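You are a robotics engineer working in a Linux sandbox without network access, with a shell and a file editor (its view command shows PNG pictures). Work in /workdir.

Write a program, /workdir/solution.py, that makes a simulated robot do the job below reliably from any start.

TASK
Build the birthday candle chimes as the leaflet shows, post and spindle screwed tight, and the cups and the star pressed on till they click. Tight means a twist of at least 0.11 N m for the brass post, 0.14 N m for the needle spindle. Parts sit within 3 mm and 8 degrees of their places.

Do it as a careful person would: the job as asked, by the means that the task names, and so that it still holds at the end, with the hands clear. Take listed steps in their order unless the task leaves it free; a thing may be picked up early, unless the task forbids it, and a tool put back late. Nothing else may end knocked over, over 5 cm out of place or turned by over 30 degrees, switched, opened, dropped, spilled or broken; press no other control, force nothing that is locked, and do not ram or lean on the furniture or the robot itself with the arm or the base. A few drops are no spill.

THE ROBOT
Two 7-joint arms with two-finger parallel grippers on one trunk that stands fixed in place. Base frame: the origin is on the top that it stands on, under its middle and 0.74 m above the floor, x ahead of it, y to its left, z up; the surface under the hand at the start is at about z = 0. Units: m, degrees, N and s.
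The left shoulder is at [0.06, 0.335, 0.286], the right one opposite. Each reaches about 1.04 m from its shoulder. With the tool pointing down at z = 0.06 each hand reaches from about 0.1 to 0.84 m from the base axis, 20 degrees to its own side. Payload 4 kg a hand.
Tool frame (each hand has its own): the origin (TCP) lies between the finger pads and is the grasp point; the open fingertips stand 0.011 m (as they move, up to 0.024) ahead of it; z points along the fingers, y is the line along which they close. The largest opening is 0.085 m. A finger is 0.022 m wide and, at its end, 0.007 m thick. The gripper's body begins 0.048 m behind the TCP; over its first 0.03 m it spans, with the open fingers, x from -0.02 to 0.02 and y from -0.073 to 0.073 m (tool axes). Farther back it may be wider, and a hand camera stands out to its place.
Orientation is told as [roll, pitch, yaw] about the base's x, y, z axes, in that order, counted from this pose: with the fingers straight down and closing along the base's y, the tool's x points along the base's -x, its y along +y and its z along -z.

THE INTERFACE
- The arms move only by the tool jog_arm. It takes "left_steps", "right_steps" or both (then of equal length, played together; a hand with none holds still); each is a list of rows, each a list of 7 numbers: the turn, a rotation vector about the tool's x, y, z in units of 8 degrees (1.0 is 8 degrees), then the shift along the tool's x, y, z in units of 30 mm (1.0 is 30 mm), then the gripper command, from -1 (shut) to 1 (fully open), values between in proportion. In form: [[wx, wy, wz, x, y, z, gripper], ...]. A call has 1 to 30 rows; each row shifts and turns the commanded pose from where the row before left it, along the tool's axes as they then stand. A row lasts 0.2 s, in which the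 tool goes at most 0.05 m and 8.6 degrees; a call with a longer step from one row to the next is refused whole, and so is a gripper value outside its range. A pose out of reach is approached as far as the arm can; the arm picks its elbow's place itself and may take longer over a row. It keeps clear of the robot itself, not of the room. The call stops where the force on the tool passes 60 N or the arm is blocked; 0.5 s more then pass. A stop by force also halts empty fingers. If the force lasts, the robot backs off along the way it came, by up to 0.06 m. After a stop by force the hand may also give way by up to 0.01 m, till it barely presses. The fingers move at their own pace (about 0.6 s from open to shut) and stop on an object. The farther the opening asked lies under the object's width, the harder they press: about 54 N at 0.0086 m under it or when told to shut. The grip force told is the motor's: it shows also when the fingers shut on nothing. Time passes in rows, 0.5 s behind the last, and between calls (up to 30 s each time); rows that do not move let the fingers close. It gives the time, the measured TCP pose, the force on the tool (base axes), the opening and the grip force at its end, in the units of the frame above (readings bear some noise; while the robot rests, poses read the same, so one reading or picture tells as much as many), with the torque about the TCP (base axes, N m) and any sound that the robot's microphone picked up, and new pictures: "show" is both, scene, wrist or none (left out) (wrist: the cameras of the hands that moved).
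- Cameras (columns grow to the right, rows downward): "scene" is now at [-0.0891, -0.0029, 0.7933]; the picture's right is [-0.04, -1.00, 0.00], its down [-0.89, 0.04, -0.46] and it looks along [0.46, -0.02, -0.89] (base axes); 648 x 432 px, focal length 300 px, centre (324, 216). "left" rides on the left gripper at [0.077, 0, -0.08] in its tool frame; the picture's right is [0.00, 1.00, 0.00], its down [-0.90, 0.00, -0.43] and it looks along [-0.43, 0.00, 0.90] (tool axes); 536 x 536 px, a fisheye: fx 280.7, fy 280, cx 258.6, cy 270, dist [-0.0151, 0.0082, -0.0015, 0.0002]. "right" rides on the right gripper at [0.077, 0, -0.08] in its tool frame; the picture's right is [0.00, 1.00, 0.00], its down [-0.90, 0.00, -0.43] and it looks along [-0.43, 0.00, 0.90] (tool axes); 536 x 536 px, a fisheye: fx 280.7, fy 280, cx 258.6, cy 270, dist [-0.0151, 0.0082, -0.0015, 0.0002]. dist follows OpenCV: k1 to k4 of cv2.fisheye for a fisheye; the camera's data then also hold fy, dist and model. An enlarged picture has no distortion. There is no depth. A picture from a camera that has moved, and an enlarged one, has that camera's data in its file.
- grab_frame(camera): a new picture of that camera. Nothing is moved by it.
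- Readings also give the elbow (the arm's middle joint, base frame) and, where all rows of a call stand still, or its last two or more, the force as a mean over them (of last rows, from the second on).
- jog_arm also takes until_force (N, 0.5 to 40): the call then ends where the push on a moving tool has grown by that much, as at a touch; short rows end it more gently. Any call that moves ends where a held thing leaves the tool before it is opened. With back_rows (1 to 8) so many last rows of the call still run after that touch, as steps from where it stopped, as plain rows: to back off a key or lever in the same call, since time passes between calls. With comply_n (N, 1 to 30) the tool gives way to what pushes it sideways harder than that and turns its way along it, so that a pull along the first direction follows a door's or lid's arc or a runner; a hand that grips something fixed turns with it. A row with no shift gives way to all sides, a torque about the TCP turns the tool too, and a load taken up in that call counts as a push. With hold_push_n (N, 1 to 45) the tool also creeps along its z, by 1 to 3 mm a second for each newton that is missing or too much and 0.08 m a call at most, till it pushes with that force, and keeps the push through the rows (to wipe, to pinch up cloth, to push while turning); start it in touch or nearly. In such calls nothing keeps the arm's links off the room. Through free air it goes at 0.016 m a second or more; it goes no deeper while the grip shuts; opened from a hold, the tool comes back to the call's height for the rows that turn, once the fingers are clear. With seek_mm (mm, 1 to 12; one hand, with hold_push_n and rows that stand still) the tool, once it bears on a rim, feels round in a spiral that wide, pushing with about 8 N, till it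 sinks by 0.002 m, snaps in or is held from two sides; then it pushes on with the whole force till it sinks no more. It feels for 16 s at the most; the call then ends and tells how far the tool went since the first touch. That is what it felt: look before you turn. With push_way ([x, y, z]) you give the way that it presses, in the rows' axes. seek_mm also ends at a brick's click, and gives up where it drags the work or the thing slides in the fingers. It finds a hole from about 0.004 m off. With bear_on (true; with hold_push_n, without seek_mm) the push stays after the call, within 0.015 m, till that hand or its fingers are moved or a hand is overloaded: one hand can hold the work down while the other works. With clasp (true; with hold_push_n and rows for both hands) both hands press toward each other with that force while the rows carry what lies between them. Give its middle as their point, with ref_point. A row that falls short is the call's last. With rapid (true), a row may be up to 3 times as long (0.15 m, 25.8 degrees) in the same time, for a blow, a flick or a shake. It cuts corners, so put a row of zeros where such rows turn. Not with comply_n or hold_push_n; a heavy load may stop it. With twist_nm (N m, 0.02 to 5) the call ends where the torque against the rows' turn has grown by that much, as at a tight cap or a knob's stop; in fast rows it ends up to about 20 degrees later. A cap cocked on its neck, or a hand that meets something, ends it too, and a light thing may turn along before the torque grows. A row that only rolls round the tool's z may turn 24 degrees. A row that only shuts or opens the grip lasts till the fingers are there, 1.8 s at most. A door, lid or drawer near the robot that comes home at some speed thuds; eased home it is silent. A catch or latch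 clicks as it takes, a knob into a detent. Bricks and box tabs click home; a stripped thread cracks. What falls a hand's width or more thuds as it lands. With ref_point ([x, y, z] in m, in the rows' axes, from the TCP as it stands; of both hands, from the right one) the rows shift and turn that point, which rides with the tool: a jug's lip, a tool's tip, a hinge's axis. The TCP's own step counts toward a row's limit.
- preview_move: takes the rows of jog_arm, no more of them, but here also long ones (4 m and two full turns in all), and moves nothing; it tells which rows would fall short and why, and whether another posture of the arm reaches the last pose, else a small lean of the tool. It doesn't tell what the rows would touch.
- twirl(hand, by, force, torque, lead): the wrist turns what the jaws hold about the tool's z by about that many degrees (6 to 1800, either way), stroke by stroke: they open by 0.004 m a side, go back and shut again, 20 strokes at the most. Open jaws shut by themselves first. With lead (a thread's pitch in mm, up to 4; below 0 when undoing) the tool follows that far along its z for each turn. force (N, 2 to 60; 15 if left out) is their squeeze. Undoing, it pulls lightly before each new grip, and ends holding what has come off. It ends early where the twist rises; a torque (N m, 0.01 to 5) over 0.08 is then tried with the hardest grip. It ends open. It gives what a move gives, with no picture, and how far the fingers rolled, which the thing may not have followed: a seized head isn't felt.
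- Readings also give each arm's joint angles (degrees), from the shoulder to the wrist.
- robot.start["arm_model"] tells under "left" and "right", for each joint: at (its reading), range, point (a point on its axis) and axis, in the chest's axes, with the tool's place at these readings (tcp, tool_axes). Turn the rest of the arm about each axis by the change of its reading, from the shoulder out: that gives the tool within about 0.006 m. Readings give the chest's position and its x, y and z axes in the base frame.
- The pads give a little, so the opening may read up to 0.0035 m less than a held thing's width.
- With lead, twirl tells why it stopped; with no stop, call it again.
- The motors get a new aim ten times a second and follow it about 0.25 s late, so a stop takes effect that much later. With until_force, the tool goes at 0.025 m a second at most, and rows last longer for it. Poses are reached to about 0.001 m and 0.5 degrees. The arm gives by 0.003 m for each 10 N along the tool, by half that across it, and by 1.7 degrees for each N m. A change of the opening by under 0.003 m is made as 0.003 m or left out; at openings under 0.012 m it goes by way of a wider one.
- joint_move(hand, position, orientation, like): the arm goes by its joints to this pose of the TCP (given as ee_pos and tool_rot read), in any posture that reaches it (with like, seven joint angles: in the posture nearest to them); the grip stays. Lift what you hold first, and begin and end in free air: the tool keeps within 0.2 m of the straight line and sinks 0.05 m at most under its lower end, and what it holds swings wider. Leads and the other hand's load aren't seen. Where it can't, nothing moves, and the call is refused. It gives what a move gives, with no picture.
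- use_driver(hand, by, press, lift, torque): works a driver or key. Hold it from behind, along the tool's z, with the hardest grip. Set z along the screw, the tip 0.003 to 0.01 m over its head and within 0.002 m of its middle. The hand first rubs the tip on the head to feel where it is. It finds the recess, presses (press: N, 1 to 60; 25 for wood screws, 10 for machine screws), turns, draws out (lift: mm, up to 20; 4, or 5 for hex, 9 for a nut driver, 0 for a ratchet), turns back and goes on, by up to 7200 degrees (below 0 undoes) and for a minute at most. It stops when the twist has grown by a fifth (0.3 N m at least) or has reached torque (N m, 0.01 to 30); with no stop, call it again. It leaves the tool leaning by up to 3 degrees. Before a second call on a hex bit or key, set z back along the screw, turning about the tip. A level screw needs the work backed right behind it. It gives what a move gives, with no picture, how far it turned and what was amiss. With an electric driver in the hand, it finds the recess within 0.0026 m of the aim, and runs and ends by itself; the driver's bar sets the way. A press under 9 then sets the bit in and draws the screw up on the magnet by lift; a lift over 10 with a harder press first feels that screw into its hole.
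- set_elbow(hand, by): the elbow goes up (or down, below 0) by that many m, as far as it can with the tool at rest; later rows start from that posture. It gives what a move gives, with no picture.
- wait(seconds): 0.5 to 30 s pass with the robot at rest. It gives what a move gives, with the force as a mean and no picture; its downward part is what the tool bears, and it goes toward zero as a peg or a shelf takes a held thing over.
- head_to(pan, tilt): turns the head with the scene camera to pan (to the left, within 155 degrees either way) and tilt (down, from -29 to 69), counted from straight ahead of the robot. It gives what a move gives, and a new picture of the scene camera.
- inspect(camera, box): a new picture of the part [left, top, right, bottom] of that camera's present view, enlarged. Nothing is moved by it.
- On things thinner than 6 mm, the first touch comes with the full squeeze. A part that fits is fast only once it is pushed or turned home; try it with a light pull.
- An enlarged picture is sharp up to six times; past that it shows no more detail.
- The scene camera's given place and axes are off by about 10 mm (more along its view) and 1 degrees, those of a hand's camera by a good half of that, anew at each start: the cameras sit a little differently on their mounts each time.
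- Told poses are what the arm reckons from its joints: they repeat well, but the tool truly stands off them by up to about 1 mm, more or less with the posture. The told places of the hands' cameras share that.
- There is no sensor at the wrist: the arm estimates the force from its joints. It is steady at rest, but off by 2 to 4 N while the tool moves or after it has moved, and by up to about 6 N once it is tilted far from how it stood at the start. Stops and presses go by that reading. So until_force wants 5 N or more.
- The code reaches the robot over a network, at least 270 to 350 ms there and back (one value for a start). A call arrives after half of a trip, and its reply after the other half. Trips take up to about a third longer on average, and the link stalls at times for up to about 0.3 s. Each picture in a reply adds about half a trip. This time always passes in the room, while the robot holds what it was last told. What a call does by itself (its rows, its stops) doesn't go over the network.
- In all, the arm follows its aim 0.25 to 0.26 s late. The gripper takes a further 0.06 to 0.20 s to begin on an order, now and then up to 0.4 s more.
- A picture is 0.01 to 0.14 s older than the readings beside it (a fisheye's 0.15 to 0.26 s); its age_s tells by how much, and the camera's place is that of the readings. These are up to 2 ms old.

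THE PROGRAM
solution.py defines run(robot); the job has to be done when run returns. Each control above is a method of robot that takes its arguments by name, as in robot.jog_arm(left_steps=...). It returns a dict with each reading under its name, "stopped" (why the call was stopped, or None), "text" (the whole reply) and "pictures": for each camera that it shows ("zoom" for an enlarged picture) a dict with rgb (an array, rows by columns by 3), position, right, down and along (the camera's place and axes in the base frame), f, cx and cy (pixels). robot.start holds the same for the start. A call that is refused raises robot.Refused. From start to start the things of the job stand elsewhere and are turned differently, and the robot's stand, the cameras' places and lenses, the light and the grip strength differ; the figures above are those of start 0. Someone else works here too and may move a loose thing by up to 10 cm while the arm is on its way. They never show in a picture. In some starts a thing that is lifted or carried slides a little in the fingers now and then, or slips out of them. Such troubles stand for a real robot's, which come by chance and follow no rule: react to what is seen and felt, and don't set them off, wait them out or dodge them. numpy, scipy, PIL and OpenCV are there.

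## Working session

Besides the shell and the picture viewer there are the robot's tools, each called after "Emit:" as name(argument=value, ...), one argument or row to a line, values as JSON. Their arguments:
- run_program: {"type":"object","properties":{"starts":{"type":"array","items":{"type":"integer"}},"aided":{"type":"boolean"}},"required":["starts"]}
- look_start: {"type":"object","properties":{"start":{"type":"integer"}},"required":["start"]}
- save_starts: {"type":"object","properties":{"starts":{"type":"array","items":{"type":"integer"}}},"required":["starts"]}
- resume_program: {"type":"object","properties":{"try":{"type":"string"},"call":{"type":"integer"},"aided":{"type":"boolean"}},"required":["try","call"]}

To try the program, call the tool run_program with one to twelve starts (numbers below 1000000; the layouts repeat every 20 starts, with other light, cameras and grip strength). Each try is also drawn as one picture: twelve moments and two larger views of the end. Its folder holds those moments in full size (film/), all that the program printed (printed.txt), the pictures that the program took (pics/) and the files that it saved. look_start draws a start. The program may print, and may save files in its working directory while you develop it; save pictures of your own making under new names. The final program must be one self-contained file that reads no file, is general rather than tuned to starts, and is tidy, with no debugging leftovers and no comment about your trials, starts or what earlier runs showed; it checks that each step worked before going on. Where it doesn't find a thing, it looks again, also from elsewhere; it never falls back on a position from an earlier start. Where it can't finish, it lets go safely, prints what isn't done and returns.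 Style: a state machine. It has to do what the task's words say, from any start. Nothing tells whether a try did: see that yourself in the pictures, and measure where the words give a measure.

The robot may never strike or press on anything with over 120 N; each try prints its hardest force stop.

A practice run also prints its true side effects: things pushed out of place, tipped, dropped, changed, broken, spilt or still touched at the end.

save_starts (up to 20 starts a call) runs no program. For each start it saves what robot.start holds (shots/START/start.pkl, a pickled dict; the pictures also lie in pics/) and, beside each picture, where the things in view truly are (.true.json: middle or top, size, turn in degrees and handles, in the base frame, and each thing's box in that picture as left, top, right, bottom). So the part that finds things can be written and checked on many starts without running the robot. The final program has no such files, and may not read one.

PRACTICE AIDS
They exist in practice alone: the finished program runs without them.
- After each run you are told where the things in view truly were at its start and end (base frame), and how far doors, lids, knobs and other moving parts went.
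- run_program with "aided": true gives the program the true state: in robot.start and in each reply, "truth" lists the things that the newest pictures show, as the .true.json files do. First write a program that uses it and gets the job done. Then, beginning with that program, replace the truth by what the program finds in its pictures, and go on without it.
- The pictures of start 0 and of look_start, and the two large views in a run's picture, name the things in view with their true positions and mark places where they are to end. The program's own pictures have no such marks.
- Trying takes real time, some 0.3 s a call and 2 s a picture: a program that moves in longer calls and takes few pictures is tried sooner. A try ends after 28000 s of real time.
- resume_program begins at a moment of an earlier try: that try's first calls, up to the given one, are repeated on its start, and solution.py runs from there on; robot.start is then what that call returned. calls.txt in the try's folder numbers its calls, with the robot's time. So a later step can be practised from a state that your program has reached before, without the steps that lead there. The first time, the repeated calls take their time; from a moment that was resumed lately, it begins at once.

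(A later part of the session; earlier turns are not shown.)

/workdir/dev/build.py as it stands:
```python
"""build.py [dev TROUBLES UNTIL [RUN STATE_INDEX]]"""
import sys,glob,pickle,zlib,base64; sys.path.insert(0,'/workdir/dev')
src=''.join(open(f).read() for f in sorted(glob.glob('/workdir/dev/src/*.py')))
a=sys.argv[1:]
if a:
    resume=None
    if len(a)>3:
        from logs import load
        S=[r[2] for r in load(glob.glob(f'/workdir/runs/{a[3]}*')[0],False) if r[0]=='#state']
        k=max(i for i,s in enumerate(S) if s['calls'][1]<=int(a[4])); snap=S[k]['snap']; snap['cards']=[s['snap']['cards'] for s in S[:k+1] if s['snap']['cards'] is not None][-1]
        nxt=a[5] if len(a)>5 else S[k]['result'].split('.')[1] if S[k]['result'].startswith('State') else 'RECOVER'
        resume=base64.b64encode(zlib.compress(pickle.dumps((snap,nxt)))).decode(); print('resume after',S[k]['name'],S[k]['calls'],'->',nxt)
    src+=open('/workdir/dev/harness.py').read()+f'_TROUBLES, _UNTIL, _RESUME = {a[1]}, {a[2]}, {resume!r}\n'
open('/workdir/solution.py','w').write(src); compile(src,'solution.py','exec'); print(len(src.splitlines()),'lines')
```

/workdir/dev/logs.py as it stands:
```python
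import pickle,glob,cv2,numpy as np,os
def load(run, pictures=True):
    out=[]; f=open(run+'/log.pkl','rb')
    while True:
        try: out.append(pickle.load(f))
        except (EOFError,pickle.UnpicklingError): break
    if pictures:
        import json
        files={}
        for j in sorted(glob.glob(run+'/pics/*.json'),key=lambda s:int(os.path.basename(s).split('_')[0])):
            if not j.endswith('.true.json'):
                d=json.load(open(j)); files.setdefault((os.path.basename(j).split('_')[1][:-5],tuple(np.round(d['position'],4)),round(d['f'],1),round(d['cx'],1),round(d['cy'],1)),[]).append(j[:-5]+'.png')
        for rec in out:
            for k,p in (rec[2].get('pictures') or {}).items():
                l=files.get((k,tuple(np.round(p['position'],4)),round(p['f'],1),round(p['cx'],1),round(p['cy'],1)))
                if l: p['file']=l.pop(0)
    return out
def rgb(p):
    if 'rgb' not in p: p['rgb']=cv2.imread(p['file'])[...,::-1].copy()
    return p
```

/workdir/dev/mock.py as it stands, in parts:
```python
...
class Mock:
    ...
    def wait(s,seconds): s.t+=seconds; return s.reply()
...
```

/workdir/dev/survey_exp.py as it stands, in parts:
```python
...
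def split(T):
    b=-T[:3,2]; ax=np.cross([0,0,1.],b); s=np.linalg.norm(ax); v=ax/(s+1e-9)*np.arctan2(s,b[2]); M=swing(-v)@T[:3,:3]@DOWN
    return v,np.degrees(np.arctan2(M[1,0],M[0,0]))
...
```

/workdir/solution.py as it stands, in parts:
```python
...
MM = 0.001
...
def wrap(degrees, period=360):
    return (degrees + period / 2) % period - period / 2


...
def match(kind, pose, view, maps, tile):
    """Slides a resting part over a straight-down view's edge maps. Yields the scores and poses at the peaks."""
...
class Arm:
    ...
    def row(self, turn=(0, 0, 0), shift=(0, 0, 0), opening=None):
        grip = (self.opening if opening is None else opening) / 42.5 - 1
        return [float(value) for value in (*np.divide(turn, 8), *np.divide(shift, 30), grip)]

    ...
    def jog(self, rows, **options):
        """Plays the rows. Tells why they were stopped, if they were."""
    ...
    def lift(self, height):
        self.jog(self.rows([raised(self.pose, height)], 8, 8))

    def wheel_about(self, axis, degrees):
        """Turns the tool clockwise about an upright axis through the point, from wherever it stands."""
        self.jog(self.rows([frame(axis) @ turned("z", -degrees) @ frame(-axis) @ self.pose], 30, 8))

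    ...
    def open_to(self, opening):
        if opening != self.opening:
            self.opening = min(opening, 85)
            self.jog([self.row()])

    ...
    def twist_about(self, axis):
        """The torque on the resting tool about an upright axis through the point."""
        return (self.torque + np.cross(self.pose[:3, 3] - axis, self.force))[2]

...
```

```bash
cd /workdir; OMP_NUM_THREADS=1 python3 dev/travel.py 01 02[01] | sed 's/.*start\([0-9]*\).*| /\1 /' | cut -c1-250; python3 dev/calls.py 022_start36 460 535 | cut -c1-200
```

```text
460 jog_arm r 1r d=[-0.3 0.6 0.3] w=[0.0 0.0 0.1] g15.0  t833 p=[285.7 32.3 146.4] r=[0.1 58.0 -21.9] F=[1.5 -3.2 -1.2] Tz=-0.4 w21.8/30
461 jog_arm r 7r d=[-8.7 0.4 5.7] w=[0.0 0.0 0.1] g15.0 {until_force: 6} t835 p=[285.9 32.4 141.3] r=[0.1 58.1 -21.9] F=[1.7 -3.4 -1.2] Tz=-0.4 w21.8/30 STOP stopped in row 6 (right hand): the force o
462 jog_arm r 5r d=[0.0 0.0 0.0] w=[0.0 0.0 0.0] g15.0 {hold_push_n: 8 seek_mm: 3} t852 p=[285.8 31.2 140.5] r=[-0.6 58.3 -27.0] F=[1.1 -7.6 9.1] Tz=-0.66 w21.8/30
463 jog_arm r 1r d=[0.0 0.0 0.0] w=[0.0 0.0 0.0] g30.8  t854 p=[285.8 31.1 140.5] r=[-0.5 58.3 -26.9] F=[0.3 -3.4 -0.5] Tz=-0.75 w30.7/0
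464 jog_arm r 3r d=[0.0 -0.0 -35.0] w=[-0.0 -0.0 0.0] g30.8  t856 p=[312.7 18.5 155.6] r=[-0.5 58.3 -26.3] F=[1.8 -2.4 -0.7] Tz=-0.54 w30.7/0
465 jog_arm r 1r d=[2.8 -0.6 -1.8] w=[-0.5 0.0 0.3] g30.8  t857 p=[312.0 18.6 158.7] r=[-0.5 58.3 -26.9] F=[0.7 -3.0 -0.6] Tz=-0.68 w30.7/0
466 inspect r 
467 jog_arm r 1r d=[0.0 0.0 0.0] w=[0.0 0.0 0.0] g20.8  t859 p=[311.9 18.6 158.5] r=[-0.5 58.3 -26.9] F=[0.6 -3.0 -0.5] Tz=-0.68 w20.8/0
468 preview r 9r d=[119.0 -0.1 31.8] w=[9.8 -57.2 -19.9] g20.8 every row is in reach
469 jog_arm r 15r d=[120.1 0.3 31.2] w=[9.8 -57.2 -19.9] g20.8  t863 p=[269.4 39.1 214.8] r=[0.0 -0.3 -6.4] F=[0.5 -1.3 1.6] Tz=0.02 w20.8/0
470 inspect r 
471 jog_arm r 15r d=[0.8 0.1 35.3] w=[0.0 0.3 0.2] g20.8 {until_force: 8} t868 p=[268.4 39.4 179.0] r=[0.0 -0.2 -7.0] F=[0.9 0.2 0.6] Tz=0.04 w20.8/0
472 jog_arm r 2r d=[0.0 0.0 0.0] w=[0.0 0.0 -44.8] g20.8  t869 p=[268.9 39.1 179.1] r=[0.2 0.1 38.2] F=[0.8 0.6 0.4] Tz=-0.03 w20.8/0
473 jog_arm r 1r d=[0.1 0.3 -0.4] w=[0.2 -0.1 -0.0] g20.8  t870 p=[268.9 39.1 180.0] r=[0.1 0.1 38.0] F=[-0.4 0.2 0.3] Tz=-0.13 w20.8/0
474 jog_arm r 1r d=[0.0 0.0 0.0] w=[0.0 0.0 0.0] g0.0  t872 p=[268.9 38.8 179.8] r=[-0.2 -0.3 37.9] F=[1.0 -1.6 0.8] Tz=-0.2 w6.1/42
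475 jog_arm r 13r d=[0.0 0.0 1.0] w=[0.0 0.0 279.9] g0.0  t876 p=[269.6 39.0 178.9] r=[-0.2 0.3 117.6] F=[2.8 -4.5 1.6] Tz=0.05 w6.1/42
476 jog_arm r 1r d=[0.0 0.0 0.0] w=[0.0 0.0 0.0] g20.8  t879 p=[269.4 39.1 178.9] r=[-0.2 0.3 117.2] F=[0.6 -0.2 0.4] Tz=-0.01 w20.8/0
477 jog_arm r 9r d=[0.0 0.0 0.0] w=[0.0 0.0 -209.5] g20.8  t882 p=[269.4 39.1 178.3] r=[0.1 -0.2 -32.6] F=[0.2 1.0 0.8] Tz=-0.06 w20.8/0
478 jog_arm r 1r d=[0.8 -0.2 -0.5] w=[0.1 0.2 0.0] g20.8  t883 p=[267.6 39.4 179.5] r=[0.1 -0.2 -32.7] F=[-0.4 0.4 1.8] Tz=-0.11 w20.8/0
479 jog_arm r 1r d=[0.0 0.0 0.0] w=[0.0 0.0 0.0] g0.0  t885 p=[268.0 39.9 179.4] r=[0.0 0.2 -32.3] F=[-0.5 3.0 1.0] Tz=-0.08 w6.1/42
480 jog_arm r 13r d=[0.0 0.0 1.0] w=[0.0 0.0 279.9] g0.0  t890 p=[268.3 38.4 178.5] r=[-0.1 0.1 47.5] F=[-0.4 -5.1 2.1] Tz=-0.19 w6.1/42
481 jog_arm r 1r d=[0.0 0.0 0.0] w=[0.0 0.0 0.0] g20.8  t891 p=[268.4 38.3 178.6] r=[0.0 0.1 47.5] F=[-0.2 -0.7 0.3] Tz=-0.2 w20.8/0
482 jog_arm r 12r d=[0.0 0.0 0.0] w=[0.0 0.0 -279.1] g20.8  t896 p=[268.6 39.3 177.7] r=[0.0 -0.1 -33.2] F=[0.3 -0.2 0.6] Tz=-0.05 w20.8/0
483 jog_arm r 1r d=[-0.0 0.0 -0.3] w=[0.0 0.1 0.0] g20.8  t897 p=[267.6 39.3 178.4] r=[-0.3 0.1 -33.0] F=[-1.1 0.1 -0.2] Tz=-0.12 w20.8/0
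484 jog_arm r 1r d=[0.0 0.0 0.0] w=[0.0 0.0 0.0] g0.0  t898 p=[267.9 39.9 178.5] r=[-0.1 0.0 -33.0] F=[0.9 2.1 -0.4] Tz=-0.2 w6.1/42
485 jog_arm r 13r d=[0.0 0.0 1.0] w=[0.0 0.0 279.9] g0.0  t903 p=[268.3 38.3 177.7] r=[0.0 0.1 46.7] F=[0.1 -4.0 2.2] Tz=-0.04 w6.1/42
486 jog_arm r 1r d=[0.0 0.0 0.0] w=[0.0 0.0 0.0] g20.8  t904 p=[268.3 38.2 177.7] r=[0.0 0.1 46.6] F=[0.1 0.0 0.0] Tz=-0.07 w20.8/0
487 jog_arm r 12r d=[0.0 0.0 0.0] w=[0.0 0.0 -279.8] g20.8  t909 p=[268.2 39.4 177.6] r=[-0.1 0.2 -33.1] F=[-0.3 0.0 0.6] Tz=-0.1 w20.8/0
488 jog_arm r 1r d=[-0.4 0.2 0.3] w=[-0.1 -0.2 -0.0] g20.8  t910 p=[268.6 39.5 177.3] r=[-0.2 0.1 -33.3] F=[0.8 -0.2 0.5] Tz=-0.15 w20.8/0
489 jog_arm r 1r d=[0.0 0.0 0.0] w=[0.0 0.0 0.0] g0.0  t911 p=[268.4 39.8 177.2] r=[0.1 -0.2 -33.3] F=[0.2 1.2 0.4] Tz=-0.15 w6.1/42
490 jog_arm r 13r d=[0.0 0.0 1.0] w=[0.0 0.0 279.9] g0.0  t916 p=[268.7 38.8 176.7] r=[-0.1 0.0 46.7] F=[-1.0 -4.1 1.6] Tz=-0.13 w6.1/43
491 jog_arm r 1r d=[0.0 0.0 0.0] w=[0.0 0.0 0.0] g20.8  t918 p=[268.7 38.9 176.8] r=[-0.1 -0.1 46.5] F=[-0.1 0.3 -0.6] Tz=-0.18 w20.8/0
492 jog_arm r 12r d=[0.0 0.0 0.0] w=[0.0 0.0 -279.9] g20.8  t922 p=[268.5 39.4 175.7] r=[0.0 -0.1 -32.9] F=[-0.6 0.0 1.0] Tz=-0.01 w20.8/0
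493 jog_arm r 1r d=[-0.1 -0.0 -0.8] w=[0.0 0.1 -0.0] g20.8  t923 p=[268.4 39.7 176.9] r=[0.0 -0.2 -33.1] F=[-0.6 0.7 1.0] Tz=-0.1 w20.8/0
494 jog_arm r 1r d=[0.0 0.0 0.0] w=[0.0 0.0 0.0] g0.0  t925 p=[268.5 39.8 176.7] r=[0.1 -0.1 -33.1] F=[0.4 1.5 0.8] Tz=-0.1 w6.1/42
495 jog_arm r 13r d=[0.0 0.0 1.0] w=[0.0 0.0 279.9] g0.0  t930 p=[268.5 38.6 176.0] r=[-0.1 0.0 46.7] F=[-0.3 -4.3 0.9] Tz=0.02 w6.1/42
496 jog_arm r 1r d=[0.0 0.0 0.0] w=[0.0 0.0 0.0] g20.8  t932 p=[268.5 38.6 176.1] r=[-0.1 0.0 46.3] F=[0.4 0.8 0.7] Tz=0.0 w20.8/0
497 jog_arm r 12r d=[0.0 0.0 0.0] w=[0.0 0.0 -280.0] g20.8  t936 p=[269.2 39.4 175.6] r=[-0.2 0.0 -32.9] F=[-1.0 0.3 -0.3] Tz=-0.04 w20.8/0
498 jog_arm r 1r d=[0.4 -0.4 -0.1] w=[-0.2 -0.0 -0.0] g20.8  t937 p=[268.1 39.3 175.8] r=[-0.2 0.0 -32.9] F=[-0.5 0.1 0.3] Tz=-0.12 w20.8/0
499 jog_arm r 1r d=[0.0 0.0 0.0] w=[0.0 0.0 0.0] g0.0  t938 p=[268.4 39.7 175.8] r=[-0.1 0.0 -32.9] F=[1.1 2.2 0.9] Tz=-0.1 w6.1/42
500 jog_arm r 13r d=[0.0 0.0 1.0] w=[0.0 0.0 279.9] g0.0  t943 p=[268.4 38.3 174.9] r=[0.0 -0.2 47.0] F=[3.9 -2.4 -0.1] Tz=-0.11 w6.1/42
501 jog_arm r 1r d=[0.0 0.0 0.0] w=[0.0 0.0 0.0] g20.8  t944 p=[267.6 39.9 175.2] r=[0.0 -0.2 47.0] F=[-0.6 -0.4 0.5] Tz=0.0 w20.8/0
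502 jog_arm r 12r d=[0.0 0.0 0.0] w=[0.0 0.0 -279.6] g20.8  t949 p=[268.0 39.7 175.3] r=[0.1 0.1 -33.0] F=[0.4 0.4 0.2] Tz=0.0 w20.8/0
503 jog_arm r 1r d=[-0.7 0.0 0.3] w=[0.1 -0.1 0.0] g20.8  t950 p=[267.9 39.6 174.9] r=[0.0 0.0 -33.3] F=[0.1 0.3 0.7] Tz=0.01 w20.8/0
504 jog_arm r 1r d=[0.0 0.0 0.0] w=[0.0 0.0 0.0] g0.0  t951 p=[268.6 39.5 174.7] r=[0.1 0.0 -33.3] F=[0.3 1.9 1.1] Tz=-0.11 w6.1/42
505 jog_arm r 13r d=[0.0 0.0 1.0] w=[0.0 0.0 279.9] g0.0  t956 p=[268.9 38.8 174.0] r=[-0.2 0.0 46.7] F=[0.6 -2.8 0.0] Tz=-0.1 w6.1/42
506 jog_arm r 1r d=[0.0 0.0 0.0] w=[0.0 0.0 0.0] g20.8  t957 p=[268.4 39.3 174.0] r=[-0.2 0.0 46.7] F=[-0.9 -0.5 0.8] Tz=-0.08 w20.8/0
507 jog_arm r 12r d=[0.0 0.0 0.0] w=[0.0 0.0 -280.9] g20.8  t962 p=[269.2 39.3 173.6] r=[0.0 0.2 -32.2] F=[0.6 -0.4 1.3] Tz=-0.09 w20.8/0
508 jog_arm r 1r d=[0.5 -0.3 -0.6] w=[0.0 -0.2 -0.0] g20.8  t963 p=[267.6 39.4 174.6] r=[0.2 -0.4 -32.4] F=[-0.3 -0.7 1.1] Tz=-0.14 w20.8/0
509 jog_arm r 1r d=[0.0 0.0 0.0] w=[0.0 0.0 0.0] g0.0  t964 p=[268.0 39.9 174.4] r=[0.3 -0.3 -32.4] F=[0.9 1.9 1.6] Tz=-0.1 w6.1/42
510 jog_arm r 13r d=[0.0 0.0 1.0] w=[0.0 0.0 279.9] g0.0  t969 p=[268.6 38.6 174.1] r=[-0.3 0.0 48.1] F=[2.8 -0.6 4.0] Tz=-0.04 w6.1/42
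511 jog_arm r 1r d=[0.0 0.0 0.0] w=[0.0 0.0 0.0] g20.8  t970 p=[267.7 38.7 172.8] r=[-0.3 0.0 48.0] F=[0.2 -0.1 1.2] Tz=-0.07 w20.8/0
512 jog_arm r 4r d=[-0.0 0.0 -60.0] w=[-0.0 0.0 0.0] g20.8  t972 p=[267.1 39.5 233.7] r=[-0.2 -0.1 48.0] F=[-0.5 0.4 1.0] Tz=-0.11 w20.8/0
513 jog_arm r 1r d=[0.0 0.0 0.0] w=[0.0 0.0 0.0] g31.0  t974 p=[267.4 39.5 233.3] r=[-0.2 0.0 48.0] F=[-0.6 0.4 0.9] Tz=-0.12 w30.7/0
514 jog_arm r 7r d=[0.0 -0.6 -166.7] w=[0.0 -0.0 0.0] g31.0  t977 p=[267.3 39.1 400.3] r=[-0.3 -0.1 48.0] F=[-0.1 -0.5 -0.4] Tz=-0.03 w30.7/0
515 joint_m r {position: [0.33 -0.01 0.4] orientation: [0.0 0.0 -130.0] like: [50.0 15.0 0.0 75.0 0.0 90.0 0.0]} t986 p=[329.9 -13.1 399.6] r=[0.2 -0.1 -130.0] F=[-0.1 0.6 0.6] Tz=0.03 w30.7/0
516 preview r 7r d=[-113.6 -82.7 191.9] w=[-11.2 21.2 56.6] g31.0 every row is in reach
517 jog_arm r 15r d=[-119.7 -77.5 188.9] w=[-11.2 21.2 56.6] g31.0  t990 p=[248.3 42.4 176.5] r=[-0.1 24.9 173.5] F=[-1.5 2.0 0.7] Tz=-0.11 w30.7/0
518 inspect r 
519 jog_arm r 15r d=[0.3 1.0 35.7] w=[-0.2 0.1 0.1] g31.0 {until_force: 8} t994 p=[263.6 39.3 144.9] r=[0.0 24.9 173.5] F=[-1.3 3.1 1.1] Tz=0.03 w30.7/0
520 jog_arm r 1r d=[-0.4 -0.4 0.5] w=[-0.1 0.1 0.1] g31.0  t996 p=[263.1 39.8 144.2] r=[-0.1 24.9 173.0] F=[-1.0 2.7 0.5] Tz=-0.09 w30.7/0
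521 jog_arm r 1r d=[0.4 -0.2 0.1] w=[-1.2 0.1 2.4] g31.0  t996 p=[264.0 39.8 144.1] r=[-0.2 25.4 170.4] F=[-1.3 2.9 0.5] Tz=-0.14 w30.7/0
522 jog_arm r 1r d=[-0.4 -0.4 -0.4] w=[-1.5 -0.4 2.7] g31.0  t998 p=[263.5 41.0 145.0] r=[0.0 24.6 167.4] F=[-1.5 2.5 1.5] Tz=-0.24 w30.7/0
523 jog_arm r 1r d=[-0.1 0.4 0.7] w=[-1.3 0.4 2.7] g31.0  t999 p=[263.3 40.1 143.7] r=[0.3 25.5 164.5] F=[-2.0 2.3 0.4] Tz=-0.08 w30.7/0
524 jog_arm r 1r d=[0.4 -0.8 -0.5] w=[-1.0 -0.5 2.8] g31.0  t1000 p=[263.7 41.0 144.7] r=[-0.3 24.5 161.3] F=[-1.5 2.3 1.5] Tz=-0.14 w30.7/0
525 jog_arm r 1r d=[0.0 0.0 0.0] w=[0.0 0.0 0.0] g13.0  t1001 p=[263.6 41.0 144.6] r=[-0.3 24.6 161.3] F=[-1.2 2.6 1.2] Tz=-0.1 w22.1/43
526 jog_arm r 1r d=[-0.8 0.0 1.8] w=[0.0 0.0 -0.0] g13.0  t1002 p=[263.6 41.1 144.6] r=[-0.3 24.6 161.3] F=[-1.5 1.5 5.7] Tz=-0.1 w22.1/43
527 jog_arm r 1r d=[0.0 -0.3 0.0] w=[-1.2 0.0 2.7] g13.0  t1003 p=[263.7 41.3 144.6] r=[-0.3 24.6 158.6] F=[-2.2 1.5 5.6] Tz=0.12 w22.1/43
528 jog_arm r 1r d=[0.0 -0.3 0.0] w=[-1.2 0.0 2.7] g13.0  t1004 p=[264.1 41.7 144.6] r=[-0.3 24.6 155.7] F=[-1.2 2.6 4.7] Tz=0.06 w22.1/43
529 jog_arm r 1r d=[0.0 -0.3 0.0] w=[-1.2 0.0 2.7] g13.0  t1005 p=[264.3 41.9 144.5] r=[-0.3 24.7 152.8] F=[-1.0 1.3 5.3] Tz=0.2 w22.1/43
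530 jog_arm r 1r d=[0.8 -0.0 -1.8] w=[-0.0 -0.0 -0.0] g13.0  t1006 p=[264.3 41.9 144.5] r=[-0.3 24.7 152.7] F=[-0.7 1.9 1.3] Tz=0.16 w22.1/44
531 jog_arm r 1r d=[0.0 0.0 0.0] w=[0.0 0.0 0.0] g31.1  t1008 p=[264.3 42.0 144.5] r=[-0.3 24.7 152.2] F=[-1.2 1.3 0.6] Tz=-0.02 w31.7/0
532 jog_arm r 3r d=[0.0 0.0 -35.0] w=[0.0 0.0 0.0] g31.1  t1009 p=[251.1 48.7 176.9] r=[-0.3 24.7 152.2] F=[-2.1 3.0 0.9] Tz=-0.07 w31.7/0
533 preview r 7r d=[-31.4 -16.9 -69.4] w=[-4.0 -24.3 17.3] g31.1 every row is in reach
534 jog_arm r 8r d=[-31.4 -16.9 -69.4] w=[-4.0 -24.3 17.3] g31.1  t1013 p=[211.3 97.2 236.9] r=[0.1 -0.1 135.0] F=[-0.8 -0.2 0.8] Tz=0.0 w31.7/0
535 inspect r Traceback (most recent call last):
  File "/workdir/dev/travel.py", line 4, in <module>
    L=Log(d.split('/')[-1]); out=[]
  File "<string>", line 8, in __init__
  File "/workdir/dev/logs.py", line 3, in load
    out=[]; f=open(run+'/log.pkl','rb')
              ~~~~^^^^^^^^^^^^^^^^^^^^^
FileNotFoundError: [Errno 2] No such file or directory: '/workdir/runs/010_start0/log.pkl'
```

```bash
cd /workdir; OMP_NUM_THREADS=1 python3 dev/travel.py 020 021 | sed 's/.*start\([0-9]*\).*| /\1 /' | cut -c1-250; grep -n "def tighten" -A32 dev/src_020/i_job.py;  grep -n "def screw" -A22 dev/src_021/i_job.py
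```

```text
0 spi z 164.0 158.0 158.0 yaw0 -140 screw -5 tight 7 end -142
1 spi z 164.0 158.0 158.0 yaw0 96 screw -2 tight 7 end 91
/020_start3 pos z 78.0 75.0 75.0 yaw0 -158 screw 1 tight -0 end -159
5 spi z 164.0 158.0 158.0 yaw0 -149 screw 2 tight 3 end -154
/020_start6 pos z 78.0 75.0 75.0 yaw0 -75 screw -0 tight -0 end -75
/020_start7 pos z 78.0 75.0 75.0 yaw0 0 screw -0 tight -0 end 0
/020_start8 pos z 78.0 75.0 75.0 yaw0 -147 screw -0 tight -0 end -147
021_start22 pos z 78.0 75.0 75.0 yaw0 40 screw -0 tight -1 end 41
24 spi z 164.0 158.0 158.0 yaw0 -150 screw -3 tight 12 end -159
29 spi z 164.0 158.0 158.0 yaw0 164 screw -17 tight 8 end 173
30 pos z 75.0 75.0 75.0 yaw0 44 screw -0 tight -0 end 44
32 spi z 164.0 158.0 158.0 yaw0 103 screw -12 tight 8 end 107
33 spi z 164.0 158.0 158.0 yaw0 -6 screw -13 tight 9 end -2
34 spi z 164.0 158.0 158.0 yaw0 4 screw -13 tight 6 end 11
35 spi z 164.0 158.0 158.0 yaw0 74 screw -4 tight 13 end 65
36 spi z 164.0 158.0 158.0 yaw0 -108 screw -13 tight 8 end -103
37 spi z 164.0 158.0 158.0 yaw0 -134 screw -6 tight 12 end -140
38 spi z 164.0 158.0 158.0 yaw0 -102 screw -13 tight 10 end -99
021_start39 pos z 78.0 75.0 75.0 yaw0 16 screw -0 tight -0 end 16
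438:    def tighten(self):
439-        """Turns the part by its collar in small steps, till the twist is well over what is asked."""
440-        part, step = self.part, self.part.seat.step
441-        grip, (tools, costs) = step.kind.grip._replace(squeeze=9), grasps(step.kind, (0, 25, 30, 35))
442-
443-        def strokes(arm):
444-            spots = self.around(part).costs(arm, grip, part.pose @ tools, costs)
445-            return tools, np.mean([np.roll(spots, turns, 0) for turns in range(4)], 0)
446-
447-        grasp = self.take_hold(grip, strokes)
448-        arm = self.arm
449-        for _ in range(4):
450-            twists = []
451-            for turn in range(0, 46, 3):
452-                arm.move(part.pose @ turned("z", -turn) @ grasp)
453-                twists.append(arm.twist_about(part.middle))
454-                if turn == 9:
455-                    arm.close_on(grip)
456-                part.fast = turn > 12 and min(twists[-2:]) - np.mean(twists[1:4]) > step.twist + 0.09
457-                if part.fast:
458-                    self.release()
459-                    return State.CHOOSE
460-            arm.open_to(grip.width + ROOM)
461-            arm.move(*(part.pose @ turned("z", -turn) @ grasp for turn in range(40, -1, -8)))
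462-        raise Trouble(f"the {part.kind.name} still turns")
463-
464-    # States that end
465-
466-    def recover(self):
467-        """Gets the hand clear and free, then lets the job go on from what is known."""
468-        arm, part = self.arm, self.part
469-        arm.note(self.robot.wait(seconds=1))
470-        if arm.load:
440:    def screw(self):
441-        """Runs the part down its thread in long strokes, with a grip that slips when it is down."""
442-        part, step = self.part, self.part.seat.step
443-        self.take_hold(step.hold, self.from_above)
444-        arm, axis, wide = self.arm, self.arm.pose[:3, 3], self.arm.opening
445-        axis = np.r_[part.pose[:2, 3], axis[2]]
446-        strokes = math.ceil(1.25 * step.loose * 360 / STROKE)
447-        for stroke in range(strokes):
448-            arm.jog(arm.rolls(-STROKE / 2 - arm.roll))
449-            upright = tipped(arm.pose, arm.pose[:3, 2], -Z)
450-            arm.move(frame(axis - step.loose * MM * stroke / strokes * Z, upright[:3, :3]))
451-            arm.close_on(step.hold)
452-            arm.jog([arm.row(shift=(0, 0, 1))] + arm.rolls(STROKE))
453-            arm.open_to(wide)
454-        part.pose[2, 3] = part.seat.pose[2, 3]
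455-        arm.move(arm.pose @ at(0, 0, -60), pace=15)
456-        return State.TIGHTEN
457-
458-    def tighten(self):
459-        """Turns the part by its collar in small steps, till the twist is well over what is asked."""
460-        part, step = self.part, self.part.seat.step
461-        grip, (tools, costs) = step.kind.grip._replace(squeeze=9), grasps(step.kind, (0, 25, 30, 35))
462-
```

```bash
cd /workdir; python3 dev/build.py; cat >> solution.py <<'EOF'


def run(robot):
    robot.start = dict(robot.wait(seconds=0.5)); robot.start['pictures'] = {h: robot.grab_frame(camera=h)['pictures'][h] for h in ('left', 'right')}
    arm = Arm(robot, 'right'); arm.opening = 31
    def truth():
        T = {t['name']: t for t in robot.grab_frame(camera='right')['truth']}
        return T['needle spindle'], T['blue chime base'], T.get('steel bell bracket'), T.get('brass post')
    s, b, br, p = truth(); axis = np.array(s['centre']); print(s, 'idle', round(arm.twist_about(axis), 2))
    arm.open_to(13); arm.lift(-4 * MM)
    def step(d, tag):
        arm.wheel_about(axis, d); s, b, br, p = truth()
        print(tag, 'T %.2f Fz %.0f' % (arm.twist_about(axis), arm.force[2]), 'spi', round(wrap(s['yaw'] - b['yaw']), 1), 'z', s['centre'][2], 'base', b['yaw'], 'bra', br and round(wrap(br['yaw'] - b['yaw']), 1), 'post', p and round(wrap(p['yaw'] - b['yaw']), 1))
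    for k in range(14): step(2.5, 'on')
    for k in range(26): step(-2.5, 'off')
    for k in range(16): step(2.5, 'on')
EOF
python3 -c "compile(open('/workdir/solution.py').read(),'s','exec')"; sed -n 520,528p runs/022_start36/calls.txt | cut -c1-150
```

```text
1877 lines
520 995.5 s jog_arm
521 996.5 s jog_arm
522 997.6 s jog_arm
523 998.7 s jog_arm
524 999.7 s jog_arm
525 1001.0 s jog_arm
526 1002.0 s jog_arm
527 1003.0 s jog_arm
528 1004.1 s jog_arm
```

Emit:
resume_program(
  try="022_start36",
  call=524,
  aided=true,
)

```text
start 36: the program ran to its end; ended at 1093 s after 118 calls; force stops 0; side effects: ch spindle is still touched; picture: runs/023_start36/film.png
truly, at the start (base frame, m): blue chime base middle [0.27, 0.038, 0.019], turned 84.0 degrees; red chime candle middle [0.359, 0.39, 0.051], turned -90.0 degrees; red chime candle middle [0.359, 0.33, 0.051], turned -90.0 degrees; red chime candle middle [0.359, 0.27, 0.051], turned -90.0 degrees; red chime candle middle [0.359, 0.21, 0.051], turned -90.0 degrees; steel bell bracket middle [0.259, -0.15, 0.039], turned -90.0 degrees; copper bell middle [0.435, -0.089, 0.022], turned -64.0 degrees; copper bell middle [0.331, -0.382, 0.01], turned 155.0 degrees; brass vane wheel middle [0.374, -0.27, 0.065], turned -90.0 degrees; brass candle cup middle [0.409, 0.438, 0.017], turned 135.0 degrees; brass candle cup middle [0.429, 0.343, 0.017], turned -71.0 degrees; brass candle cup middle [0.45, 0.008, 0.017], turned 131.0 degrees; brass candle cup middle [0.196, 0.367, 0.017], turned -46.0 degrees; brass post middle [0.344, -0.105, 0.061], turned -90.0 degrees; needle spindle middle [0.181, -0.284, 0.008], turned -70.0 degrees; yellow star middle [0.208, -0.34, 0.009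], turned 52.0 degrees
truly, at the end (base frame, m): blue chime base middle [0.269, 0.039, 0.019], turned 83.0 degrees; red chime candle middle [0.306, -0.008, 0.071], turned -172.0 degrees; red chime candle middle [0.317, 0.076, 0.071], turned -143.0 degrees; red chime candle middle [0.233, 0.087, 0.071], turned -143.0 degrees; red chime candle middle [0.222, 0.002, 0.071], turned -127.0 degrees; steel bell bracket middle [0.269, 0.04, 0.123], turned -74.0 degrees; copper bell middle [0.435, -0.089, 0.022], turned -64.0 degrees; copper bell middle [0.331, -0.382, 0.01], turned 155.0 degrees; brass vane wheel middle [0.374, -0.27, 0.065], turned -90.0 degrees; brass candle cup middle [0.222, 0.002, 0.03], turned 83.0 degrees; brass candle cup middle [0.317, 0.076, 0.03], turned -138.0 degrees; brass candle cup middle [0.233, 0.087, 0.03], turned 111.0 degrees; brass candle cup middle [0.306, -0.008, 0.03], turned -145.0 degrees; brass post middle [0.269, 0.039, 0.075], turned -59.0 degrees; needle spindle middle [0.269, 0.039, 0.158], turned 16.0 degrees; yellow star middle [0.208, -0.34, 0.009], turned 52.0 degrees

off T -0.21 Fz 8 spi -78.0 z 0.158 base 83.0 bra -167.0 post -153.0
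off T -0.34 Fz 7 spi -75.0 z 0.158 base 83.0 bra -164.0 post -150.0
off T -0.18 Fz 7 spi -73.0 z 0.158 base 83.0 bra -162.0 post -148.0
off T -0.21 Fz 8 spi -70.0 z 0.158 base 83.0 bra -160.0 post -145.0
off T -0.11 Fz 7 spi -68.0 z 0.158 base 83.0 bra -157.0 post -143.0
off T -0.18 Fz 8 spi -66.0 z 0.158 base 83.0 bra -155.0 post -140.0
off T -0.24 Fz 8 spi -63.0 z 0.158 base 83.0 bra -152.0 post -138.0
off T -0.28 Fz 7 spi -60.0 z 0.158 base 83.0 bra -150.0 post -135.0
off T -0.17 Fz 7 spi -58.0 z 0.158 base 83.0 bra -147.0 post -133.0
off T -0.12 Fz 8 spi -55.0 z 0.158 base 83.0 bra -145.0 post -130.0
off T -0.14 Fz 6 spi -53.0 z 0.158 base 83.0 bra -142.0 post -128.0
off T -0.17 Fz 7 spi -50.0 z 0.158 base 83.0 bra -140.0 post -125.0
off T -0.29 Fz 7 spi -48.0 z 0.158 base 83.0 bra -137.0 post -123.0
off T -0.28 Fz 7 spi -45.0 z 0.158 base 83.0 bra -135.0 post -120.0
off T -0.31 Fz 8 spi -43.0 z 0.158 base 83.0 bra -132.0 post -118.0
off T -0.18 Fz 6 spi -40.0 z 0.158 base 83.0 bra -130.0 post -115.0
off T -0.12 Fz 6 spi -38.0 z 0.158 base 83.0 bra -127.0 post -113.0
off T -0.30 Fz 7 spi -35.0 z 0.158 base 83.0 bra -125.0 post -110.0
off T -0.27 Fz 7 spi -33.0 z 0.158 base 83.0 bra -122.0 post -108.0
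off T -0.39 Fz 8 spi -30.0 z 0.158 base 83.0 bra -120.0 post -105.0
off T -0.28 Fz 8 spi -28.0 z 0.158 base 83.0 bra -117.0 post -103.0
on T -0.10 Fz 8 spi -30.0 z 0.158 base 83.0 bra -120.0 post -105.0
on T -0.18 Fz 7 spi -33.0 z 0.158 base 83.0 bra -122.0 post -108.0
on T -0.22 Fz 7 spi -35.0 z 0.158 base 83.0 bra -124.0 post -110.0
on T -0.17 Fz 8 spi -38.0 z 0.158 base 83.0 bra -127.0 post -113.0
on T -0.08 Fz 7 spi -40.0 z 0.158 base 83.0 bra -130.0 post -115.0
on T -0.12 Fz 6 spi -42.0 z 0.158 base 83.0 bra -132.0 post -118.0
on T -0.12 Fz 7 spi -45.0 z 0.158 base 83.0 bra -135.0 post -120.0
on T -0.19 Fz 8 spi -47.0 z 0.158 base 83.0 bra -137.0 post -123.0
on T -0.14 Fz 8 spi -50.0 z 0.158 base 83.0 bra -140.0 post -125.0
on T -0.09 Fz 7 spi -52.0 z 0.158 base 83.0 bra -142.0 post -128.0
on T -0.08 Fz 7 spi -55.0 z 0.158 base 83.0 bra -145.0 post -130.0
on T -0.07 Fz 8 spi -57.0 z 0.158 base 83.0 bra -147.0 post -132.0
on T -0.05 Fz 7 spi -59.0 z 0.158 base 83.0 bra -149.0 post -135.0
on T -0.03 Fz 7 spi -62.0 z 0.158 base 83.0 bra -152.0 post -137.0
on T -0.08 Fz 8 spi -65.0 z 0.158 base 83.0 bra -154.0 post -140.0
on T 0.01 Fz 7 spi -67.0 z 0.158 base 83.0 bra -157.0 post -142.0
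```

```bash
cd /workdir; head -24 runs/023_start36/printed.txt | cut -c1-260
```

```text
{'name': 'needle spindle', 'centre': [0.269, 0.039, 0.158], 'size': [0.022, 0.022, 0.088], 'yaw': 3.0, 'tilt': 0, 'foot_top_z': [0.114, 0.202]} idle -0.09
on T 0.20 Fz 10 spi -82.0 z 0.158 base 83.0 bra -180.0 post -166.0
on T 0.20 Fz 9 spi -85.0 z 0.158 base 83.0 bra -180.0 post -166.0
on T 0.23 Fz 11 spi -86.0 z 0.158 base 83.0 bra -180.0 post -166.0
on T 0.16 Fz 9 spi -86.0 z 0.158 base 83.0 bra -180.0 post -166.0
on T 0.18 Fz 9 spi -86.0 z 0.158 base 83.0 bra -180.0 post -166.0
on T 0.35 Fz 10 spi -86.0 z 0.158 base 83.0 bra -180.0 post -166.0
on T 0.28 Fz 9 spi -87.0 z 0.158 base 83.0 bra -180.0 post -166.0
on T 0.36 Fz 7 spi -88.0 z 0.158 base 83.0 bra -180.0 post -166.0
on T 0.14 Fz 8 spi -89.0 z 0.158 base 83.0 bra -180.0 post -166.0
on T 0.36 Fz 7 spi -90.0 z 0.158 base 83.0 bra -180.0 post -166.0
on T 0.53 Fz 7 spi -91.0 z 0.158 base 83.0 bra -180.0 post -166.0
on T 0.51 Fz 8 spi -91.0 z 0.158 base 83.0 bra -180.0 post -166.0
on T 0.33 Fz 6 spi -91.0 z 0.158 base 83.0 bra -180.0 post -166.0
on T 0.47 Fz 7 spi -92.0 z 0.158 base 83.0 bra -180.0 post -166.0
off T 0.01 Fz 7 spi -90.0 z 0.158 base 83.0 bra -179.0 post -164.0
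off T -0.10 Fz 8 spi -88.0 z 0.158 base 83.0 bra -177.0 post -162.0
off T 0.05 Fz 7 spi -85.0 z 0.158 base 83.0 bra -174.0 post -160.0
off T -0.04 Fz 8 spi -83.0 z 0.158 base 83.0 bra -172.0 post -157.0
off T -0.14 Fz 8 spi -81.0 z 0.158 base 83.0 bra -170.0 post -155.0
off T -0.21 Fz 8 spi -78.0 z 0.158 base 83.0 bra -167.0 post -153.0
off T -0.34 Fz 7 spi -75.0 z 0.158 base 83.0 bra -164.0 post -150.0
off T -0.18 Fz 7 spi -73.0 z 0.158 base 83.0 bra -162.0 post -148.0
off T -0.21 Fz 8 spi -70.0 z 0.158 base 83.0 bra -160.0 post -145.0
```

```bash
cd /workdir; grep -n "post" runs/022_start36/trace.txt | cut -c1-120 | sed -n 6,14p; python3 dev/calls.py 022_start36 108 130 | cut -c1-190
```

```text
8:  159 #79  r carry    post     cpu 0.4 bas0.83 -> INSERT
9:  163 #82  r insert   post     cpu 0.6 pos0.83 pos0.84 bas0.82 -> CHECK
10:  175 #90  r check    post     cpu 0.2 pos0.80 -> CHOOSE
11:  175 #91  r choose   post     cpu 0.0  -> SCREW
12:  175 #91  r screw    post     cpu 0.6 pos0.82 -> TIGHTEN
13:  235 #117 r tighten  post     cpu 1.5 pos0.85 -> REVIEW
14:  276 #139 r review   post     cpu 3.1 bas0.82 bas0.88 bas0.81 bas0.80 bas0.80 bas0.81 bas0.82 -> CHOOSE
108 jog_arm r 1r d=[-0.2 -0.2 0.1] w=[0.1 0.1 -0.0] g31.0  t213 p=[269.9 38.1 117.9] r=[0.0 -0.2 -35.8] F=[-1.2 -0.4 1.1] Tz=-0.15 w31.4/0
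109 jog_arm r 1r d=[0.0 0.0 0.0] w=[0.0 0.0 0.0] g19.0  t215 p=[269.6 37.4 117.9] r=[0.0 0.1 -35.8] F=[-0.1 -1.3 0.7] Tz=-0.1 w22.1/17
110 jog_arm r 13r d=[0.0 0.0 1.0] w=[0.0 0.0 272.6] g19.0  t219 p=[269.2 38.2 116.8] r=[0.2 -0.1 51.3] F=[-3.0 -3.4 0.3] Tz=-0.01 w22.1/17
111 jog_arm r 1r d=[0.0 0.0 0.0] w=[0.0 0.0 0.0] g31.0  t220 p=[270.1 38.1 116.5] r=[0.2 -0.1 51.3] F=[0.0 -0.2 0.0] Tz=-0.15 w31.4/0
112 jog_arm r 12r d=[0.0 0.0 0.0] w=[0.0 0.0 -271.1] g31.0  t225 p=[270.0 37.9 116.7] r=[0.1 0.2 -37.1] F=[-0.3 -0.1 -0.7] Tz=0.05 w31.4/0
113 jog_arm r 1r d=[-0.3 0.3 -0.5] w=[0.1 -0.2 -0.0] g31.0  t226 p=[269.6 38.5 117.8] r=[-0.2 -0.1 -37.2] F=[-1.3 0.2 1.4] Tz=0.1 w31.4/0
114 jog_arm r 1r d=[0.0 0.0 0.0] w=[0.0 0.0 0.0] g19.0  t228 p=[269.7 37.5 117.4] r=[-0.4 -0.1 -37.1] F=[-3.1 -1.0 0.9] Tz=0.14 w22.1/17
115 jog_arm r 13r d=[0.0 0.0 1.0] w=[0.0 0.0 272.6] g19.0  t232 p=[269.9 39.1 117.0] r=[-0.1 -0.1 49.8] F=[-3.3 -0.9 0.4] Tz=0.02 w21.8/16
116 jog_arm r 1r d=[0.0 0.0 0.0] w=[0.0 0.0 0.0] g31.0  t234 p=[270.3 38.4 116.6] r=[0.0 0.1 49.9] F=[-0.7 -0.1 -0.6] Tz=0.01 w31.4/0
117 jog_arm r 4r d=[-0.0 0.0 -60.0] w=[-0.0 -0.0 -0.0] g31.0  t235 p=[269.4 37.8 176.5] r=[0.0 0.1 49.9] F=[0.2 1.1 0.5] Tz=-0.18 w31.4/0
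118 jog_arm r 9r d=[0.4 0.0 -223.5] w=[-0.0 -0.0 -0.0] g31.0  t239 p=[269.3 38.0 399.3] r=[-0.1 0.1 49.9] F=[-0.5 0.1 -0.5] Tz=-0.19 w31.4/0
119 joint_m r {position: [0.33 -0.01 0.4] orientation: [0.0 0.0 -130.0] like: [50.0 15.0 0.0 75.0 0.0 90.0 0.0]} t248 p=[330.0 -13.4 400.0] r=[0.0 -0.2 -130.2] F=[-1.3 1.0 -0.2] Tz=-0.13 w31
120 preview r 7r d=[-34.4 -63.8 254.0] w=[0.1 0.2 70.7] g31.0 every row is in reach
121 jog_arm r 15r d=[-37.7 -61.5 254.0] w=[0.1 0.2 70.7] g31.0  t252 p=[270.4 38.1 145.5] r=[-0.1 -0.1 159.2] F=[-0.6 -0.3 0.6] Tz=0.03 w31.4/0
122 inspect r 
123 jog_arm r 15r d=[-1.2 0.6 34.5] w=[-0.1 0.1 0.1] g31.0 {until_force: 8} t257 p=[269.9 38.1 111.1] r=[-0.1 -0.1 159.2] F=[0.3 -1.1 0.4] Tz=0.03 w31.4/0
124 jog_arm r 1r d=[-0.8 0.4 0.1] w=[-0.1 0.1 0.1] g31.0  t258 p=[269.4 38.1 111.8] r=[0.0 0.4 159.0] F=[0.9 -0.2 0.9] Tz=-0.03 w31.4/0
125 jog_arm r 1r d=[-0.3 0.2 0.8] w=[-0.0 -0.4 2.9] g31.0  t259 p=[268.2 37.9 110.6] r=[0.3 -0.1 156.3] F=[-0.9 -0.5 0.5] Tz=-0.04 w31.4/0
126 jog_arm r 1r d=[0.7 -0.4 -0.4] w=[0.3 0.1 3.2] g31.0  t260 p=[269.5 38.4 111.3] r=[-0.3 0.0 153.3] F=[-0.6 0.6 1.0] Tz=-0.06 w31.4/0
127 jog_arm r 1r d=[-0.2 0.6 0.3] w=[-0.3 0.0 3.2] g31.0  t261 p=[268.5 38.2 110.5] r=[-0.2 0.0 150.0] F=[-0.6 -0.8 0.8] Tz=0.05 w31.4/0
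128 jog_arm r 1r d=[0.5 -0.1 -0.5] w=[-0.2 0.0 2.9] g31.0  t262 p=[269.6 38.0 110.8] r=[0.3 -0.2 147.0] F=[0.4 0.4 0.6] Tz=0.0 w31.4/0
129 jog_arm r 1r d=[0.0 0.0 0.0] w=[0.0 0.0 0.0] g13.0  t264 p=[269.5 38.0 110.9] r=[0.3 -0.2 147.0] F=[0.4 0.4 0.7] Tz=-0.01 w21.8/43
130 jog_arm r 1r d=[0.0 -0.0 2.0] w=[-0.0 0.0 -0.0] g13.0  t265 p=[269.5 38.1 110.9] r=[0.3 -0.2 147.0] F=[-0.2 -0.7 5.1] Tz=-0.01 w21.8/43
```

```bash
cd /workdir; python3 dev/build.py; cat >> solution.py <<'EOF'


def run(robot):
    robot.start = dict(robot.wait(seconds=0.5)); robot.start['pictures'] = {h: robot.grab_frame(camera=h)['pictures'][h] for h in ('left', 'right')}
    arm = Arm(robot, 'right'); arm.opening = 31
    def truth():
        T = {t['name']: t for t in robot.grab_frame(camera='right')['truth']}
        p, b = T['brass post'], T['blue chime base']
        return np.array(p['centre']), f"[post {wrap(p['yaw'] - b['yaw']):.0f} base {b['yaw']:.0f}]"
    axis, s = truth(); print(s)
    def steps(d, n):
        out = []
        for k in range(n):
            arm.jog([arm.row(turn=(0, 0, d))]); out.append('%.2f' % arm.twist_about(axis))
        print('on ' if d > 0 else 'off', ' '.join(out), 'Fz %.0f' % arm.force[2], truth()[1])
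    arm.open_to(13); arm.lift(-4 * MM)
    for cycle in range(3):
        steps(3, 4); steps(-0.4, 10); steps(-3, 2)
    for lift in 0, 2, 3.5:
        steps(3, 4); arm.lift(4 * MM); arm.open_to(31); arm.open_to(13); arm.lift(lift * MM); print('lift', lift)
        steps(-2, 2); steps(-2, 2); arm.lift(-(4 + lift) * MM)
    steps(3, 5); arm.lift(4 * MM); arm.open_to(31)
    r = robot.twirl(hand='right', by=60, force=30, torque=0.2, lead=1); print([l for l in r['text'].split('\n') if not re.match('left|right|chest|head|time', l)], truth()[1])
EOF
python3 -c "compile(open('/workdir/solution.py').read(),'s','exec')"
```

```text
1877 lines
```

Emit:
resume_program(
  try="022_start36",
  call=128,
  aided=true,
)

```text
start 36: the program ran to its end; ended at 394 s after 121 calls; force stops 0; side effects: none; picture: runs/024_start36/film.png
truly, at the start (base frame, m): blue chime base middle [0.27, 0.038, 0.019], turned 84.0 degrees; red chime candle middle [0.359, 0.39, 0.051], turned -90.0 degrees; red chime candle middle [0.359, 0.33, 0.051], turned -90.0 degrees; red chime candle middle [0.359, 0.27, 0.051], turned -90.0 degrees; red chime candle middle [0.359, 0.21, 0.051], turned -90.0 degrees; steel bell bracket middle [0.259, -0.15, 0.039], turned -90.0 degrees; copper bell middle [0.435, -0.089, 0.022], turned -64.0 degrees; copper bell middle [0.331, -0.382, 0.01], turned 155.0 degrees; brass vane wheel middle [0.374, -0.27, 0.065], turned -90.0 degrees; brass candle cup middle [0.409, 0.438, 0.017], turned 135.0 degrees; brass candle cup middle [0.429, 0.343, 0.017], turned -71.0 degrees; brass candle cup middle [0.45, 0.008, 0.017], turned 131.0 degrees; brass candle cup middle [0.196, 0.367, 0.017], turned -46.0 degrees; brass post middle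 [0.344, -0.105, 0.061], turned -90.0 degrees; needle spindle middle [0.181, -0.284, 0.008], turned -70.0 degrees; yellow star middle [0.208, -0.34, 0.009], turned 52.0 degrees
truly, at the end (base frame, m): blue chime base middle [0.269, 0.038, 0.019], turned 91.0 degrees; red chime candle middle [0.359, 0.39, 0.051], turned -90.0 degrees; red chime candle middle [0.359, 0.33, 0.051], turned -90.0 degrees; red chime candle middle [0.359, 0.27, 0.051], turned -90.0 degrees; red chime candle middle [0.359, 0.21, 0.051], turned -90.0 degrees; steel bell bracket middle [0.259, -0.15, 0.039], turned -90.0 degrees; copper bell middle [0.435, -0.089, 0.022], turned -64.0 degrees; copper bell middle [0.331, -0.382, 0.01], turned 155.0 degrees; brass vane wheel middle [0.374, -0.27, 0.065], turned -90.0 degrees; brass candle cup middle [0.409, 0.438, 0.017], turned 135.0 degrees; brass candle cup middle [0.429, 0.343, 0.017], turned -71.0 degrees; brass candle cup middle [0.45, 0.008, 0.017], turned 131.0 degrees; brass candle cup middle [0.196, 0.367, 0.017], turned -46.0 degrees; brass post middle [0.269, 0.038, 0.075], turned -72.0 degrees; needle spindle middle [0.181, -0.284, 0.008], turned -70.0 degrees; yellow star middle [0.208, -0.34, 0.009], turned 52.0 degrees
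[post -159 base 84]
on  0.21 0.17 0.21 0.27 Fz 7 [post -165 base 83]
off 0.06 -0.12 -0.13 -0.20 -0.19 -0.30 -0.30 -0.26 -0.25 -0.20 Fz 7 [post -163 base 84]
off -0.14 -0.22 Fz 7 [post -157 base 84]
on  0.09 -0.02 0.14 0.14 Fz 7 [post -166 base 84]
off -0.10 -0.10 -0.30 -0.26 -0.27 -0.28 -0.28 -0.27 -0.29 -0.28 Fz 8 [post -163 base 84]
off -0.24 -0.24 Fz 7 [post -157 base 84]
on  0.23 0.19 0.23 0.22 Fz 8 [post -166 base 84]
off 0.21 -0.04 -0.28 -0.29 -0.31 -0.31 -0.31 -0.28 -0.28 -0.25 Fz 7 [post -164 base 84]
off -0.15 -0.28 Fz 8 [post -158 base 84]
on  0.09 0.24 0.12 0.32 Fz 7 [post -166 base 84]
lift 0
off -0.35 -0.29 Fz 1 [post -162 base 84]
off -0.29 -0.23 Fz 1 [post -158 base 84]
on  0.13 0.15 0.24 0.29 Fz 9 [post -166 base 84]
lift 2
off -0.26 -0.17 Fz -6 [post -162 base 84]
off -0.16 -0.24 Fz -6 [post -158 base 84]
on  0.06 0.21 0.40 0.31 Fz 8 [post -166 base 84]
lift 3.5
off -0.00 -0.01 Fz -11 [post -165 base 87]
off -0.04 0.03 Fz -14 [post -165 base 91]
on  0.25 0.32 0.14 0.35 0.21 Fz 2 [post -166 base 91]
['fingers rolled: 2.0', 'strokes: 2', 'stopped: the twist at the wrist rose to the torque asked for'] [post -163 base 91]
```

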